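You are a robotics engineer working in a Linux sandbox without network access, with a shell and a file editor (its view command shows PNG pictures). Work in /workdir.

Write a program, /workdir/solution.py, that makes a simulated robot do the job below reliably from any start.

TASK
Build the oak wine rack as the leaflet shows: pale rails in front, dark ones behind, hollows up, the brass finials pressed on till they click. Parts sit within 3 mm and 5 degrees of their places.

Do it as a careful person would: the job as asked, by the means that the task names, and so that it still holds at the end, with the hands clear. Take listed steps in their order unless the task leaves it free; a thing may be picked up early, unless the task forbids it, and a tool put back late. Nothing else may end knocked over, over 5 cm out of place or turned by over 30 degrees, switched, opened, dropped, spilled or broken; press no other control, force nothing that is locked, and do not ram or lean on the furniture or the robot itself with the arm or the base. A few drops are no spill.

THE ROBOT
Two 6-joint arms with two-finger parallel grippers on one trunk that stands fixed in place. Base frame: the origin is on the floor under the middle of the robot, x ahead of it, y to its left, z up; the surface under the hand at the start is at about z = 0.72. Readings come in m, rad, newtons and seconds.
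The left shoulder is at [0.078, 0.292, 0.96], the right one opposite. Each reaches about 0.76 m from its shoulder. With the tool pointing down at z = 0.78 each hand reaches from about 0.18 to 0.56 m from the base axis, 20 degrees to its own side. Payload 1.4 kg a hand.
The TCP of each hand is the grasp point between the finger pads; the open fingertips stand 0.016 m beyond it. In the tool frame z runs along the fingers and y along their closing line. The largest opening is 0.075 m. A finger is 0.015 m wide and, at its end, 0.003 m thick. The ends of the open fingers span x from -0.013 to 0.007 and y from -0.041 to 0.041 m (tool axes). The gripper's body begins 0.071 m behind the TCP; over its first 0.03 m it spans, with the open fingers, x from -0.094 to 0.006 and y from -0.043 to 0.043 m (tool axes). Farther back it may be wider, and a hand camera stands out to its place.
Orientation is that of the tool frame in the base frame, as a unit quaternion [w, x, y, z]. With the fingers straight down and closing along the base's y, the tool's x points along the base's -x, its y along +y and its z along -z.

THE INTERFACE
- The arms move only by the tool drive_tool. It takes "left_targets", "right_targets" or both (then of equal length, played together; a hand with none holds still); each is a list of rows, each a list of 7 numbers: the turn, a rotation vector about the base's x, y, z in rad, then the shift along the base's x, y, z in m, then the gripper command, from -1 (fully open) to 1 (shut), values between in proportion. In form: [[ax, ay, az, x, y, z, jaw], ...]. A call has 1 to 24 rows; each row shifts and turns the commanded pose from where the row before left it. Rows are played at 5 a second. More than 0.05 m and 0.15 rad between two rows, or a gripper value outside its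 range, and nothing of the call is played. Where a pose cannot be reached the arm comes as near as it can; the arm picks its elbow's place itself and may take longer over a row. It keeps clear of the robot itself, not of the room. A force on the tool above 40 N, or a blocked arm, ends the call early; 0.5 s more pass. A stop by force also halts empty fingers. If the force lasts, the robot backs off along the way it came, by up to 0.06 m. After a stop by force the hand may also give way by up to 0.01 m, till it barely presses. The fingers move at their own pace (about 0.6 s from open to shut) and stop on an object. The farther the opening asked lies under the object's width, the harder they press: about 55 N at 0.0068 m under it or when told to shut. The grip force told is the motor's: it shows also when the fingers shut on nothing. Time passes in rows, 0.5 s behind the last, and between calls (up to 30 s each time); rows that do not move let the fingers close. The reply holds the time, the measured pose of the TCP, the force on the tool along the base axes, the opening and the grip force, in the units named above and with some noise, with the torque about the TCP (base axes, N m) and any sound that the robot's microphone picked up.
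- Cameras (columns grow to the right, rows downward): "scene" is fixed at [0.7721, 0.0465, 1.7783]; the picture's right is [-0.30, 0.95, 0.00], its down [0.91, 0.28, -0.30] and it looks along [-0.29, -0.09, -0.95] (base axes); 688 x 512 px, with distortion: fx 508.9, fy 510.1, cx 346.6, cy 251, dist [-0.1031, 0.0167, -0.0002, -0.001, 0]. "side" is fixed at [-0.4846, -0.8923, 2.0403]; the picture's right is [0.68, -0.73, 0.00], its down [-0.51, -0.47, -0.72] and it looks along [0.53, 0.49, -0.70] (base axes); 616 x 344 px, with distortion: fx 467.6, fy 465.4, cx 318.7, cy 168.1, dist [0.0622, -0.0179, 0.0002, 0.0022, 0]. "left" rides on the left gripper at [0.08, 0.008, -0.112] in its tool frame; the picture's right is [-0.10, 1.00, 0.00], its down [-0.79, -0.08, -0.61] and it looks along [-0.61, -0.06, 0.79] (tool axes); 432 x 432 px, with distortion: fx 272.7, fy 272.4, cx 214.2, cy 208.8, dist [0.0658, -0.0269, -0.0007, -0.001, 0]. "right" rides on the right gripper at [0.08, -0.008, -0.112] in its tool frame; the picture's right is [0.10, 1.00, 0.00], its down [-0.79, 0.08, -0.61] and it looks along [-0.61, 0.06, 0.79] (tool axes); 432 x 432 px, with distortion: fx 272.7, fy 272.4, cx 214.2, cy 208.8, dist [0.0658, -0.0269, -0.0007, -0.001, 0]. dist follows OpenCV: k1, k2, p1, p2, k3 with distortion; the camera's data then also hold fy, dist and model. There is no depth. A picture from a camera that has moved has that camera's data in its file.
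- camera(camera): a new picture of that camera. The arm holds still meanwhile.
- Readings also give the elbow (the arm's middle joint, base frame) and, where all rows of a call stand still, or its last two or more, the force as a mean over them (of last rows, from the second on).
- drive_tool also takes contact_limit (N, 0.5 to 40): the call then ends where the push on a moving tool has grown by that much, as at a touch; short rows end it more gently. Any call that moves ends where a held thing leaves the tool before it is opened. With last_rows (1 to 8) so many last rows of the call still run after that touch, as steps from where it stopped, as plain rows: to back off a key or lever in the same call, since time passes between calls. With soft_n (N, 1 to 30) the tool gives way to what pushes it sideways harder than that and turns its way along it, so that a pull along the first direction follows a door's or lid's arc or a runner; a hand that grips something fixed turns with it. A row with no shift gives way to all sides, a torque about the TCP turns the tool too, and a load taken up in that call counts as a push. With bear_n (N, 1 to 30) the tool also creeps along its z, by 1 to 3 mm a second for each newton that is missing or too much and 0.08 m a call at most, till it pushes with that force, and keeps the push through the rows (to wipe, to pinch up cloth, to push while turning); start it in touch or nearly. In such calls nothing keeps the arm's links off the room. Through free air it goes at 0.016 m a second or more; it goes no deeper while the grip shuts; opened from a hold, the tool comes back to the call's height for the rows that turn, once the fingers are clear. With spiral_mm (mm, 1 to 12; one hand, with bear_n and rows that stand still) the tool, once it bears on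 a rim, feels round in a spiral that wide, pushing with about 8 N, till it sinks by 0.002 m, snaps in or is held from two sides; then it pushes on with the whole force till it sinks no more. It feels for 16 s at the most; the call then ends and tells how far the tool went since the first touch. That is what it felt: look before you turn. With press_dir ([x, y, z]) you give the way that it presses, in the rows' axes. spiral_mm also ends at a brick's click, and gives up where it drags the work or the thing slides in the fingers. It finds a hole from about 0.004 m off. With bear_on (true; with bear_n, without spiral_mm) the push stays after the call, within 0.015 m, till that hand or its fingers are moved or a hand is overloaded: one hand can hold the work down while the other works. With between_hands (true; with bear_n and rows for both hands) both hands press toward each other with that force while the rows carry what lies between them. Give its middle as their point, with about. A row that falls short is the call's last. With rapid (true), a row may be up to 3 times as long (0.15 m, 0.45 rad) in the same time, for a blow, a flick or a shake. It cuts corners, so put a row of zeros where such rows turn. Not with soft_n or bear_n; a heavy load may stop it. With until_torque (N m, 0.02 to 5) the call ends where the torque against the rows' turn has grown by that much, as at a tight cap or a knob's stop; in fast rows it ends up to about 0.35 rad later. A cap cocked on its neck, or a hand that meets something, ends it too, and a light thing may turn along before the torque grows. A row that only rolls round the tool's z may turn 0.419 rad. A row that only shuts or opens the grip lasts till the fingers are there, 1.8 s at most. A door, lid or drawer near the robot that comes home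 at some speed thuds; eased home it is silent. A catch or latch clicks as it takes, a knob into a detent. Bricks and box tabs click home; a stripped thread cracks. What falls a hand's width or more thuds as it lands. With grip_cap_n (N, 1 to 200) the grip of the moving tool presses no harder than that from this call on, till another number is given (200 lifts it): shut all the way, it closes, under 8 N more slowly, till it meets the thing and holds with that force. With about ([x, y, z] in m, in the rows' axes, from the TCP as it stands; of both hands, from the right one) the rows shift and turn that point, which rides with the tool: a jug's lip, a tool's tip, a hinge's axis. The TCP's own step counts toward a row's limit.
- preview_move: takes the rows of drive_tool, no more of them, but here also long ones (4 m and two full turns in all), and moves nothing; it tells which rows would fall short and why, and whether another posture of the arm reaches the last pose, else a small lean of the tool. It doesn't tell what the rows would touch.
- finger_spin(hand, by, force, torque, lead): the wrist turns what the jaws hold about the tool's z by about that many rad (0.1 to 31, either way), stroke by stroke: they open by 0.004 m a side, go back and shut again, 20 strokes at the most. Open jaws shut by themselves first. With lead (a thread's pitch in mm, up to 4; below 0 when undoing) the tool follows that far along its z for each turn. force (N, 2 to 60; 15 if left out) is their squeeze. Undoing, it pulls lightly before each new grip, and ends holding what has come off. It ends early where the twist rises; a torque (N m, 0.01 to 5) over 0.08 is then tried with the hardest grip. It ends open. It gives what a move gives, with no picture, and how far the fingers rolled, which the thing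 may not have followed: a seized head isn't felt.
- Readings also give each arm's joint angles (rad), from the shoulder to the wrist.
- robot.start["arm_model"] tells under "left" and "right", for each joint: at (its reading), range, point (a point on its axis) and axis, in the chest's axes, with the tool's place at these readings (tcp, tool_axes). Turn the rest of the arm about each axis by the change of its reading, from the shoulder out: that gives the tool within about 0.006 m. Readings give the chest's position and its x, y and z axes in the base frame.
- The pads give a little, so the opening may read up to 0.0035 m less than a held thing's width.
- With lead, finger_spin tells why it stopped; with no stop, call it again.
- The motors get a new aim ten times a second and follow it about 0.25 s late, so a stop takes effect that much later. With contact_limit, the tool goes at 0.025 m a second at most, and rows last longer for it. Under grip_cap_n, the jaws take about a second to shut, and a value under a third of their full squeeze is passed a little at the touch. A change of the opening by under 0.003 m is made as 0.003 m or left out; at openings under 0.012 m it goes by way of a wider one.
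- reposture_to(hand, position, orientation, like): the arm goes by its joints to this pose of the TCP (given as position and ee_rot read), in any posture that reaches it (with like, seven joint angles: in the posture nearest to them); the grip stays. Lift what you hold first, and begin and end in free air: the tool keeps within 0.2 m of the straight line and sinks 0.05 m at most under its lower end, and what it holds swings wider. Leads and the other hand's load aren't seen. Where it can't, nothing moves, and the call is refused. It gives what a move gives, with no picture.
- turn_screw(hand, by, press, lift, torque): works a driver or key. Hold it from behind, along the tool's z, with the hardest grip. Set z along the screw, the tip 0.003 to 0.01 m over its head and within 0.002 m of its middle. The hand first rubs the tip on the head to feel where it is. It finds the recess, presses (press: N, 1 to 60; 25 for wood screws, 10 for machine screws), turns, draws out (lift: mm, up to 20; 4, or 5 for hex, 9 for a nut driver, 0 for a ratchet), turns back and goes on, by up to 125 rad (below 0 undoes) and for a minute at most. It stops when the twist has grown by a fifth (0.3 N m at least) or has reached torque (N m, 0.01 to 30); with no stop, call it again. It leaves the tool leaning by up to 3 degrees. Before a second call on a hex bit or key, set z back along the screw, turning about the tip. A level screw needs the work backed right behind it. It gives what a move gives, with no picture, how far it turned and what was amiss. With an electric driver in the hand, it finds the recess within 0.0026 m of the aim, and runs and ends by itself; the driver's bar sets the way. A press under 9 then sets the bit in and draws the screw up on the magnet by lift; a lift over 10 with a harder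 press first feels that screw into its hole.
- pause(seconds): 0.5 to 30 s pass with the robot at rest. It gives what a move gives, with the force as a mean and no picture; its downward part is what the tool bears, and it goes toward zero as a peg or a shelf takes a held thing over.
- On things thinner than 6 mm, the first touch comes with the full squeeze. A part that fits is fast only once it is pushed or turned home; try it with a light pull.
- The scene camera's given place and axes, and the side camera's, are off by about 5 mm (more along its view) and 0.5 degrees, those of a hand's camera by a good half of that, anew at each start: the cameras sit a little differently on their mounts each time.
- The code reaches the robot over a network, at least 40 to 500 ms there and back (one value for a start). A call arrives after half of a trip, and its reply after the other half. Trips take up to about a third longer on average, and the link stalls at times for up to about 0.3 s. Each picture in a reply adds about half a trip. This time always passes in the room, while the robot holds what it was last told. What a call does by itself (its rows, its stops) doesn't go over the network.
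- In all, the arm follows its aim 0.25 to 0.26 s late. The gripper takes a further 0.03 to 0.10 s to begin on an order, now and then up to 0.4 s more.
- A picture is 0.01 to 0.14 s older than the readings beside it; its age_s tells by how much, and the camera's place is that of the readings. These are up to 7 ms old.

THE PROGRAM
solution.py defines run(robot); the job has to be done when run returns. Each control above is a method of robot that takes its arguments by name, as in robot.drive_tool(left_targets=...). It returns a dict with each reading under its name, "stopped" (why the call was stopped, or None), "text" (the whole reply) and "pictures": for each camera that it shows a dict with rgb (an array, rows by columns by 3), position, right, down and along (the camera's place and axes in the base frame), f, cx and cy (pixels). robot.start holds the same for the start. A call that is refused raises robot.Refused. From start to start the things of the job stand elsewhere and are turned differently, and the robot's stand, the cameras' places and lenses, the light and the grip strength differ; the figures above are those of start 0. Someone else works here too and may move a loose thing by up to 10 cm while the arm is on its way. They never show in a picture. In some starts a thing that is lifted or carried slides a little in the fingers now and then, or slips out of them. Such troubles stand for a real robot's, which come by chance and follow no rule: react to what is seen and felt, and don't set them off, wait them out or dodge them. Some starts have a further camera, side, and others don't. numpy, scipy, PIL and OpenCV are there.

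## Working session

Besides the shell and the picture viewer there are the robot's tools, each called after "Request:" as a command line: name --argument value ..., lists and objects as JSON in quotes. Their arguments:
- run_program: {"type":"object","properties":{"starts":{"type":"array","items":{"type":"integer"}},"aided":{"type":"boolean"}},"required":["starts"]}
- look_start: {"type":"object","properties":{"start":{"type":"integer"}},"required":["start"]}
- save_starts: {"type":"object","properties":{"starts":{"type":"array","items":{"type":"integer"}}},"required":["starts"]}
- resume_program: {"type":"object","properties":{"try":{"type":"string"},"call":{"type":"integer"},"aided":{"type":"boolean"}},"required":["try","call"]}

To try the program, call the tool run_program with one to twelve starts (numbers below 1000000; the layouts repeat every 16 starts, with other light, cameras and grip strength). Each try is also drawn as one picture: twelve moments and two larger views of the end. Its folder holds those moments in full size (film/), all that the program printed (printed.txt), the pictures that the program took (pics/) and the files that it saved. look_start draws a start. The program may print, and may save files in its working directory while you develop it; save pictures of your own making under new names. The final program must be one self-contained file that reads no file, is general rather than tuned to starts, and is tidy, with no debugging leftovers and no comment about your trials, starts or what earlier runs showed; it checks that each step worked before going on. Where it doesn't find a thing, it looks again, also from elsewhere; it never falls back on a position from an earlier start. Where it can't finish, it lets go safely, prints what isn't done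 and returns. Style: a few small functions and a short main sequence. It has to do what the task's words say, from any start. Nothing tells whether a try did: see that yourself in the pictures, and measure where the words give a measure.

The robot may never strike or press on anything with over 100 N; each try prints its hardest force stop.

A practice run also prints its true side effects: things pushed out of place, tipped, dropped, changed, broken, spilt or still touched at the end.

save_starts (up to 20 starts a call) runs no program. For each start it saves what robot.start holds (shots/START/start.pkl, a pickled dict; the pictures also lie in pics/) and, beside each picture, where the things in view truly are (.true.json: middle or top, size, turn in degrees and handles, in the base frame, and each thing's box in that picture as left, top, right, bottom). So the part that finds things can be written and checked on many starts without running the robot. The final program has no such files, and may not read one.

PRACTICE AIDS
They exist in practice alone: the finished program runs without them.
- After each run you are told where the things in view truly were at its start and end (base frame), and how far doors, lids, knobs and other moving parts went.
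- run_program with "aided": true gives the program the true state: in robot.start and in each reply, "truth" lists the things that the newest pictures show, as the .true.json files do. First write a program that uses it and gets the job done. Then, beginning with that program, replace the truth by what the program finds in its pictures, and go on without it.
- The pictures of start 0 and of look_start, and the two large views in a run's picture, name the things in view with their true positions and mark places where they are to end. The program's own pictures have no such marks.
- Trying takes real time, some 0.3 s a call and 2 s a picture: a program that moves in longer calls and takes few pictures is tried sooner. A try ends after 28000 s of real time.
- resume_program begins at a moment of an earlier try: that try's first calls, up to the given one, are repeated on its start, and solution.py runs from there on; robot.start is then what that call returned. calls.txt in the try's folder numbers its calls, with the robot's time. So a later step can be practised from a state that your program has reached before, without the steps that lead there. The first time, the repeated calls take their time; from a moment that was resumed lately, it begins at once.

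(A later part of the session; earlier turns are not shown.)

```bash
cd /workdir && cat src/j_skills.py lib.py dev.py exp_direct.py
```

```text
# ---------------------------------------------------------------- taking and fitting parts


@dataclass(eq=False)
class Seat:
    """A place in the rack: the kind of part, the pegs that it goes over, and how deep."""
    kind: str
    pegs: list
    tier: int
    depth: float
    part: Frame = None


def rack_seats():
    """The leaflet's steps in order; within a step, the back comes first."""
    seats = []
    for tier in range(3):
        seats += [Seat("dark rail", [0, 1], tier, 42 * MM), Seat("pale rail", [2, 3], tier, 42 * MM)]
        seats += [Seat("post", [k], tier, 18 * MM) for k in range(4) if tier < 2]
    return seats + [Seat("tie", [k, k + 2], 2, 18 * MM) for k in (0, 1)] + [Seat("finial", [k], 2, 10 * MM) for k in range(4)]


def peg_tips(rig, seat):
    if seat.tier == 0:
        return apply(rig.base.pose, [np.array([*PEGS[k], 58]) * MM for k in seat.pegs])
    posts = [s.part for k in seat.pegs for s in rig.seats if (s.kind, s.pegs, s.tier) == ("post", [k], seat.tier - 1)]
    return np.array([apply(post.pose, Z * 76 * MM) for post in posts])


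def seated_pose(rig, seat):
    """Where the part belongs, going by the pegs as they stand."""
    tips, up = peg_tips(rig, seat), rig.base.pose[:3, 2]
    along = tips[0] - tips[-1] if len(tips) > 1 else rig.base.pose[:3, 0]
    across = unit(np.cross(up, along))
    return pose(tips.mean(0) - up * (seat.depth + SHAPES[seat.kind].bounds[0, 2]), np.array([np.cross(across, up), across, up]).T)


def mouths(part):
    """The lower openings of a part's holes."""
    half = {"tie": 80 * MM, "pale rail": 110 * MM, "dark rail": 110 * MM}.get(part.kind, 0)
    T = part.pose
    return apply(T, [[x, 0, part.shape.bounds[0, 2] * np.sign(T[2, 2])] for x in ((-half, half) if half else (0,))])


def grasp(rig, arm, part, hold):
    """Shut the fingers on a part that lies between them; from then on it rides with the hand."""
    rig.drive(arm, [arm.aim], hold.grip.width + 0.002, rest=0)
    rig.drive(arm, [arm.aim], 0.0)
    if abs(arm.opening + 0.001 - hold.grip.width) > 0.004:
        raise Trouble(f"the {part.kind} is not between the fingers")
    off = gap(inv(arm.pose) @ part.pose @ hold.twin, inv(hold.grip.tool))
    local = nudge(inv(hold.grip.tool), off * [1, 0, 1, 0, 1, 0])
    part.reset(local, spread([0.8 * MM, 0.4 * MM, 0.8 * MM], np.array([0.6, 1, 0.6]) * DEG), arm)
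    arm.held = part


def close_in(rig, part, hold):
    """Bring the open fingers round a part, looking at it on the way."""
    arm = hold.arm
    rig.travel(arm, arm.joints_for(backed(part.pose @ hold.tool, 0.045)), hold.grip.opening)
    for back in (0.018, 0.0):
        if (support(rig.look([arm.side], [part]), part) or 0) < 0.45:
            raise Trouble(f"the {part.kind} is not where it was")
        rig.slide(arm, backed(part.pose @ hold.tool, back))
    if rig.settle_at(arm, part.pose @ hold.tool) > 0.005:
        raise Trouble(f"the hand does not get round the {part.kind}")


def pick(rig, part, hold):
    arm = hold.arm
    part.loosen(RESTING / 10)
    close_in(rig, part, hold)
    grasp(rig, arm, part, hold)
    rig.slide(arm, raised(arm.pose, 0.04))
    rig.look([arm.side], [part])


def sight_doubt(eyes, points, things):
    """How uncertain the points' level places stay when seen from these eyes."""
    knowledge = np.tile(np.eye(3), (len(points), 1, 1))
    for eye in eyes:
        rays, far = unit(points - eye[:3, 3]), np.linalg.norm(points - eye[:3, 3], axis=1)
        x, y, z = (rays @ eye[:3, :3]).T
        seen = (np.abs(x) < 0.7 * z) & (y > -0.7 * z) & (y < 0.05 * z) & (cast(things, eye[:3, 3], rays)[0] > far - 0.02)
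        knowledge += (seen / far ** 2)[:, None, None] * (np.eye(3) - rays[:, None] * rays[:, :, None])
    return np.linalg.inv(knowledge)[:, [0, 1, 2], [0, 1, 2]].mean(0) @ [1, 1, 0.3]


def watch(rig, arm, points, bodies, eyes=()):
    """Bring a free hand to where its camera adds most to the other eyes, clear of these bodies."""
    cameras = []
    for far, around, above, roll in itertools.product((0.22, 0.28, 0.35), range(0, 360, 15), (20, 35, 50, 65), (-70, -35, 0, 35, 70)):
        R = turn(Z * around * DEG) @ turn(Y * above * DEG) @ turn(X * roll * DEG) @ np.array([Y, Z, X]).T
        cameras.append(pose(points.mean(0) - far * R[:, 2], R @ turn(-0.33 * X)))
    q = arm.joints_for(np.array(cameras) @ inv(arm.camera.local))
    things = rig.obstacles(arm) + bodies
    costs = strain(q[:, None]) * 0.03 + 0.01 * np.linalg.norm((q - arm.q) * REACH, axis=1)
    best = (np.inf, None)
    for k in np.argsort(costs)[:150]:
        if costs[k] < best[0] and arm.room(q[k], arm.opening, things) >= 0.02:
            best = min(best, (costs[k] + sight_doubt([*eyes, cameras[k]], points, things + [rig.other(arm).held] * bool(rig.other(arm).held)), k))
    if best[1] is not None:
        rig.travel(arm, q[best[1]])
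    return [arm.side] * (best[1] is not None)


def aim_errors(rig, arm, seat, height):
    """How far the holes would miss the pegs if the shoulder alone lowered them; also their height and tilt."""
    part, tips, errors, slopes = arm.held, peg_tips(rig, seat), [], []
    for mouth in mouths(part):
        J = arm.jacobian(mouth)
        miss = min(tips - mouth, key=np.linalg.norm)
        rows = np.array([[1, 0, -J[0, 1] / J[2, 1]], [0, 1, -J[1, 1] / J[2, 1]], [0, 0, 0.4]]) / np.sqrt(len(tips))
        errors.append(rows @ miss + rows[2] * height)
        slopes.append(rows @ J[:3])
    up = part.pose[:3, 2] * np.sign(part.pose[2, 2])
    return np.concatenate(errors + [0.04 * np.cross(up, rig.base.pose[:3, 2])[:2]]), np.vstack(slopes + [0.04 * J[3:5]])


def sunk(rig, arm, seat):
    """How far each hole has come down over its peg."""
    return peg_tips(rig, seat)[:, 2].mean() - mouths(arm.held)[:, 2]


def engage(rig, arm, seat, twin, cameras):
    """Get the holes of the held part over the pegs' tips and a little way down."""
    part = arm.held
    for _ in range(5):
        rig.slide(arm, raised(seated_pose(rig, seat), seat.depth + 0.006) @ twin @ inv(part.local), 0.04)
        for _ in range(4):
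            rig.look(cameras, [part])
            if np.linalg.norm(aim_errors(rig, arm, seat, 0.004)[0]) < 0.0011:
                break
            rig.settle(arm, lambda: aim_errors(rig, arm, seat, 0.004), 0.0008)
        lever = -arm.jacobian(part.pose[:3, 3])[2, 1]
        for _ in range(4):
            if sunk(rig, arm, seat).min() < 0.005 and not arm.strained():
                rig.step(arm, np.eye(6)[1] * (0.007 - sunk(rig, arm, seat).min()) / lever, free=False)
        if sunk(rig, arm, seat).min() > 0.004:
            return
    raise Trouble(f"the {part.kind} does not go over its pegs")


def let_go(rig, arm, opening, rests_at):
    part = arm.held
    rig.drive(arm, [arm.aim], opening)
    part.reset(rests_at, spread([0.5 * MM, 0.5 * MM, 0.5 * MM], 0.004))
    arm.held = None
    rig.slide(arm, backed(arm.pose, 0.045))


def place(rig, seat, hold):
    arm, part = hold.arm, hold.arm.held

    def tool(height):
        return raised(seated_pose(rig, seat), height) @ hold.twin @ inv(part.local)

    rig.travel(arm, arm.joints_for(tool(seat.depth + 0.02)))
    ahead = [T for T in (tool(hold.short), backed(tool(hold.short), 0.045))]
    points = np.vstack([peg_tips(rig, seat) + Z * z for z in (-0.008, 0.008)])
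    cameras = [arm.side] + watch(rig, rig.other(arm), points, [b for T in ahead for b in arm.body(arm.joints_for(T))], [arm.camera.pose])
    rig.look(cameras + ["scene"], [part])
    engage(rig, arm, seat, hold.twin, cameras)
    rig.slide(arm, tool(hold.short), 0.025, free=False)
    let_go(rig, arm, hold.grip.opening, seated_pose(rig, seat) @ hold.twin)
    seat.part = part
    return support(rig.look(cameras, [part]), part)
import glob,pickle,time,sys
for _f in sorted(glob.glob('/workdir/src/*.py')): exec(compile(open(_f).read(),_f,'exec'))
np.set_printoptions(precision=2,suppress=True,linewidth=200)
def draw(E,sc=2):
    v=E.view;im=v.rgb[...,::-1].copy();m=(v.free==0);b=m^(cv2.erode(m.astype(np.uint8),np.ones((3,3)))>0);im[b]=(0,255,0)
    im=cv2.resize(im,None,fx=sc,fy=sc,interpolation=cv2.INTER_CUBIC);px=v.project(E.points());r=E.misfit()
    for p,w,e in zip(px,E.weight,r): cv2.circle(im,tuple((((p+0.5)*sc-0.5)*16).astype(int).tolist()),12,(255,0,255) if w==0 else (255,255,0) if abs(e)<1.2 else (0,0,255),-1,cv2.LINE_AA,4)
    return im
def tile(ims,cols):
    h=max(i.shape[0] for i in ims);w=max(i.shape[1] for i in ims);o=np.zeros(((len(ims)+cols-1)//cols*h,cols*w,3),np.uint8)
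    for k,i in enumerate(ims): o[k//cols*h:k//cols*h+i.shape[0],k%cols*w:k%cols*w+i.shape[1]]=i
    return o
def nominal(O):
    L=[]
    for s,k in[(1,'pale rail'),(-1,'dark rail')]:
        L+=[(k,pose(O+np.array([-20,s*y,12])*MM)) for y in(180,236,292)]
        L+=[('post',pose(O+np.array([x,s*352,34])*MM)) for x in(80,18,-44,-106)]
        L+=[('tie',pose(O+np.array([-163,s*110,13])*MM,turn(Z*np.pi/2)))]
        L+=[('finial',pose(O+np.array([-183,s*y,15])*MM)) for y in(245,300)]
    return L
def origin(s):
    import json
    t=json.load(open(f'/workdir/shots/{s%16}/pics/000_scene.true.json'))['things']
    p=[x['centre'] for x in t if x['name']=='pale neck rail']
    return np.array([p[0][0]+0.02,min(q[1] for q in p)-0.18,0.738])
import sys;sys.path.insert(0,'/workdir')
import lib
from lib import *
import os,re
LOG=None
def log(*a):
    global LOG
    if LOG is None: LOG=open('log.txt','w')
    print(*a,file=LOG,flush=True)
NPIC=[0]
def dump(E,tag=''):
    NPIC[0]+=1;os.makedirs('o',exist_ok=True)
    cv2.imwrite('o/%03d_%s.jpg'%(NPIC[0],tag),tile([draw(e,1.5 if e.view.rgb.shape[1]<500 else 1.27) for e in E],len(E)),[cv2.IMWRITE_JPEG_QUALITY,88])
def setup(robot,s=None):
    rig=Rig(robot);B=rig.belief
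    s=int(re.search(r'start(\d+)',os.getcwd()).group(1));O=origin(s)
    rig.base=Frame(B,pose(O),spread(0,0),None,'base',BASE);rig.parts=[Frame(B,T,spread([.5*MM,.5*MM,.2*MM],[.002,.002,.01]),None,k,SHAPES[k]) for k,T in nominal(O)]
    rig.fixtures+=[Thing('',Shape([box((-260,600),(-900,900),(-60,-18),'table'),box((195,400),(-900,900),(-18,600),'table')]),pose(O))]
    P=robot.start['pictures']
    E=best_fit(B,[rig.view('scene',P['scene'])],[rig.base]+rig.parts)
    for a in rig.arms:
        rig.find_fingers(a,P[a.side]);E+=best_fit(B,[rig.view(a.side,P[a.side])],[rig.base]+rig.parts,tries=8);log(a.side,support(E[-1:]),B.mean[a.camera.slot]*1e3)
    dump(E,'start')
    return rig,O
def tool_at(p,pitch=0,yaw=0): return pose(p,turn(Z*yaw*DEG)@turn(-Y*pitch*DEG)@DOWN)

class Spy:
    def __init__(s,r): s.n=0;s.r=r;s.start=r.start;s.Refused=r.Refused;s.truth=r.start.get('truth')
    def __getattr__(s,n):
        def f(**k):
            o=getattr(s.r,n)(**k);s.n+=1
            if o.get('truth'): s.truth=o['truth']
            if o.get('stopped'): log('   STOP',n,o['stopped'])
            for l in o.get('text','').split('\n'):
                if n!='camera' and not re.match(r'(clock|left|right|chest|truth)',l) and l.strip(): log('   TEXT',l[:300])
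            return o
        return f
def true_off(rig,part):
    t=getattr(rig.robot,'truth',None)
    if not t or part.kind=='finial': return ''
    c=apply(part.pose,part.shape.bounds.mean(0));x=min(t,key=lambda x:np.linalg.norm(x['centre']-c));d=(c-x['centre'])*1e3
    return 'est-true %s tilt %s'%(d,x.get('tilt')) if np.linalg.norm(d)<30 else ''
_look=Rig.look
def look(self,names,watched=()):
    before=[w.pose for w in watched];ab=[a.pose for a in self.arms];t0=time.time()
    views=[self.view(n) for n in names];snap(self,'s/%03d.pkl'%(NPIC[0]+1),views=views,watched=watched,truth=getattr(self.robot,'truth',None));E=self.study(views,watched);dump(E,'_'.join(names))
    log(' look#%d'%NPIC[0],names,[None if support([e]) is None else float(round(support([e]),2)) for e in E],*['%s d%s'%(a.side[0],gap(a.pose,b)*1e3) for a,b in zip(self.arms,ab) if a.side in names],
        *['| %s %s d%s %s'%(w.kind,None if support(E,w) is None else round(support(E,w),2),gap(w.pose,b)*1e3,true_off(self,w)) for w,b in zip(watched,before)])
    return E
Rig.look=look
_step=Rig.step
STEPS=[]
def step(self,arm,change,**k):
    q,l=arm.q.copy(),arm.aim-arm.q;_step(self,arm,change,**k);log('   step want',change*1e3,'got',(arm.q-q)*1e3,'lead',(arm.aim-arm.q)*1e3,'F',self.reply[arm.side+'_contact_force'])
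Rig.step=step
_settle=Rig.settle
def settle(self,arm,errors,tol):
    e=errors()[0];r=_settle(self,arm,errors,tol);log('  settle',e*1e3,'->',errors()[0]*1e3);return r
Rig.settle=settle
_slide=Rig.slide
def slide(self,arm,goal,*a,**k):
    d=gap(goal,arm.pose);_slide(self,arm,goal,*a,**k);log('  slide',d[:3]*1e3,'left',gap(goal,arm.pose)*1e3,'F',self.reply[arm.side+'_contact_force'],'w %.1f'%(arm.opening*1e3))
Rig.slide=slide
_travel=Rig.travel
def travel(self,arm,goal,*a,**k):
    t0=time.process_time();_travel(self,arm,goal,*a,**k);log('  travel',arm.side,'left',(goal-arm.q)*1e3,'cpu %.1f'%(time.process_time()-t0),'clock',self.reply['clock'])
Rig.travel=travel
def desc(h):
    T=h.grip.tool;return '%s p%s z%s y%s c%.2f s%d'%(h.arm.side[0],(T[:3,3]*1e3).round().astype(int),T[:3,2].round(1),T[:3,1].round(1),h.cost,h.short*1e3)

def snap(rig,path,**extra):
    os.makedirs(os.path.dirname(path) or '.',exist_ok=True)
    names={id(v):k for k,v in {**SHAPES,'BASE':BASE,'STAND':STAND,'robot':rig.robot,'reply':rig.reply}.items()}
    for v in extra.get('views',()): names[id(v.features)]='features'
    class P(pickle.Pickler):
        def persistent_id(s,o): return names.get(id(o))
    with open(path,'wb') as f: P(f).dump(dict(rig=rig,call=getattr(rig.robot,'n',0),**extra))
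def unsnap(path,robot=None):
    class U(pickle.Unpickler):
        def persistent_load(s,k): return {**SHAPES,'BASE':BASE,'STAND':STAND,'robot':robot,'reply':robot and robot.start,'features':None}[k]
    d=U(open(path,'rb')).load()
    for v in d.get('views',()): v.features=v.rgb.astype(np.float32)@TO_FEATURES.T
    return d

_drive=Rig.drive
DRIVES=[]
def drive(self,arm,aims,*a,**k):
    q,aim=arm.q.copy(),arm.aim.copy()
    try: _drive(self,arm,aims,*a,**k)
    finally:
        with open('drives.pkl','ab') as f: pickle.dump(dict(side=arm.side,q0=q,aim0=aim,aims=np.array(aims),q=arm.q.copy(),aim=arm.aim.copy(),who=sys._getframe(2).f_code.co_name+'/'+sys._getframe(3).f_code.co_name+'/'+sys._getframe(4).f_code.co_name,held=arm.held and arm.held.kind,F=self.reply[arm.side+'_contact_force'],T=self.reply[arm.side+'_ft_torque'],n=self.robot.n),f)
Rig.drive=drive
import sys;sys.path.insert(0,'/workdir')
from dev import *
def direct(rig,seat):
    G=grips_of(seat.kind);best=[];goal=seated_pose(rig,seat);used=[s.part for s in rig.seats];O=rig.base.pose[:3,3]
    for arm in rig.arms:
        P=holds(arm,seat.kind,G,goal,seat.depth+0.02,rig.obstacles(),(0,.01,.02,.03) if 'rail' in seat.kind else (0,));idx=[i for i in P if G[i].pickable]
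        for part in [p for p in rig.parts if p.kind==seat.kind and p not in used]:
            if idx:
                for j,h in holds(arm,seat.kind,[G[i] for i in idx],part.pose,0.04,rig.obstacles(but=[part])).items():
                    best.append((h.cost+P[idx[j]].cost+h.grip.cost+(0.5 if (part.pose[1,3]-O[1])*(goal[1,3]-O[1])<-1e-3 else 0),part,h,P[idx[j]]))
    return min(best,key=lambda b:b[0])
def run(robot):
    rig,O=setup(Spy(robot));rig.seats=rack_seats()
    def park(a): rig.travel(a,a.joints_for(tool_at([0.3,0.4*a.sign,1.02],20,-50*a.sign)),0.075)
    for a in rig.arms: rig.anchor(a);park(a);rig.look([a.side])
    for seat in rig.seats[:16]:
        snap(rig,'seat%d.pkl'%rig.seats.index(seat));log('call',rig.robot.n)
        c,part,h,p=direct(rig,seat);log('==',seat.kind,seat.pegs,desc(h),desc(p))
        park(rig.other(h.arm))
        pick(rig,part,h);place(rig,seat,p)
```

View /workdir/start0/pics/000_scene.png

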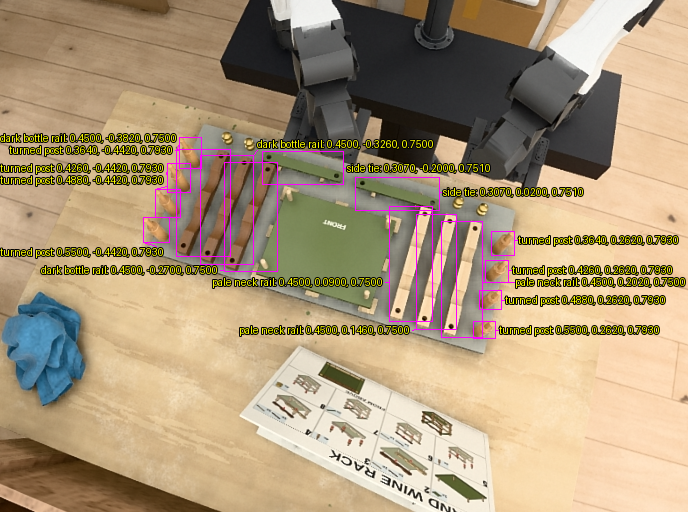

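```bash
cd /workdir && cat mont.py; ls shots/0 shots/0/pics; python mont.py v/all_a.jpg 3 0.9 $(for s in 0 1 2 3 4 5 6 7 8; do echo shots/$s/pics/000_scene.png; done); python mont.py v/all_b.jpg 3 0.9 $(for s in 9 10 11 12 13 14 15; do echo shots/$s/pics/000_scene.png; done)
```

```text
import sys,cv2,numpy as np
# mont.py out cols scale files...
out,cols,sc=sys.argv[1],int(sys.argv[2]),float(sys.argv[3])
ims=[]
for f in sys.argv[4:]:
    im=cv2.imread(f); im=cv2.resize(im,None,fx=sc,fy=sc,interpolation=cv2.INTER_CUBIC if sc>1 else cv2.INTER_AREA)
    cv2.putText(im,f.split('/')[-1][:-4],(4,14),0,0.5,(0,0,255),1); ims.append(im)
h=max(i.shape[0] for i in ims);w=max(i.shape[1] for i in ims)
rows=(len(ims)+cols-1)//cols
o=np.zeros((rows*h,cols*w,3),np.uint8)
for k,i in enumerate(ims): o[k//cols*h:k//cols*h+i.shape[0],k%cols*w:k%cols*w+i.shape[1]]=i
cv2.imwrite(out,o)
shots/0:
pics
start.pkl

shots/0/pics:
000_left.json
000_left.png
000_left.true.json
000_right.json
000_right.png
000_right.true.json
000_scene.json
000_scene.png
000_scene.true.json
000_side.json
000_side.png
000_side.true.json
```

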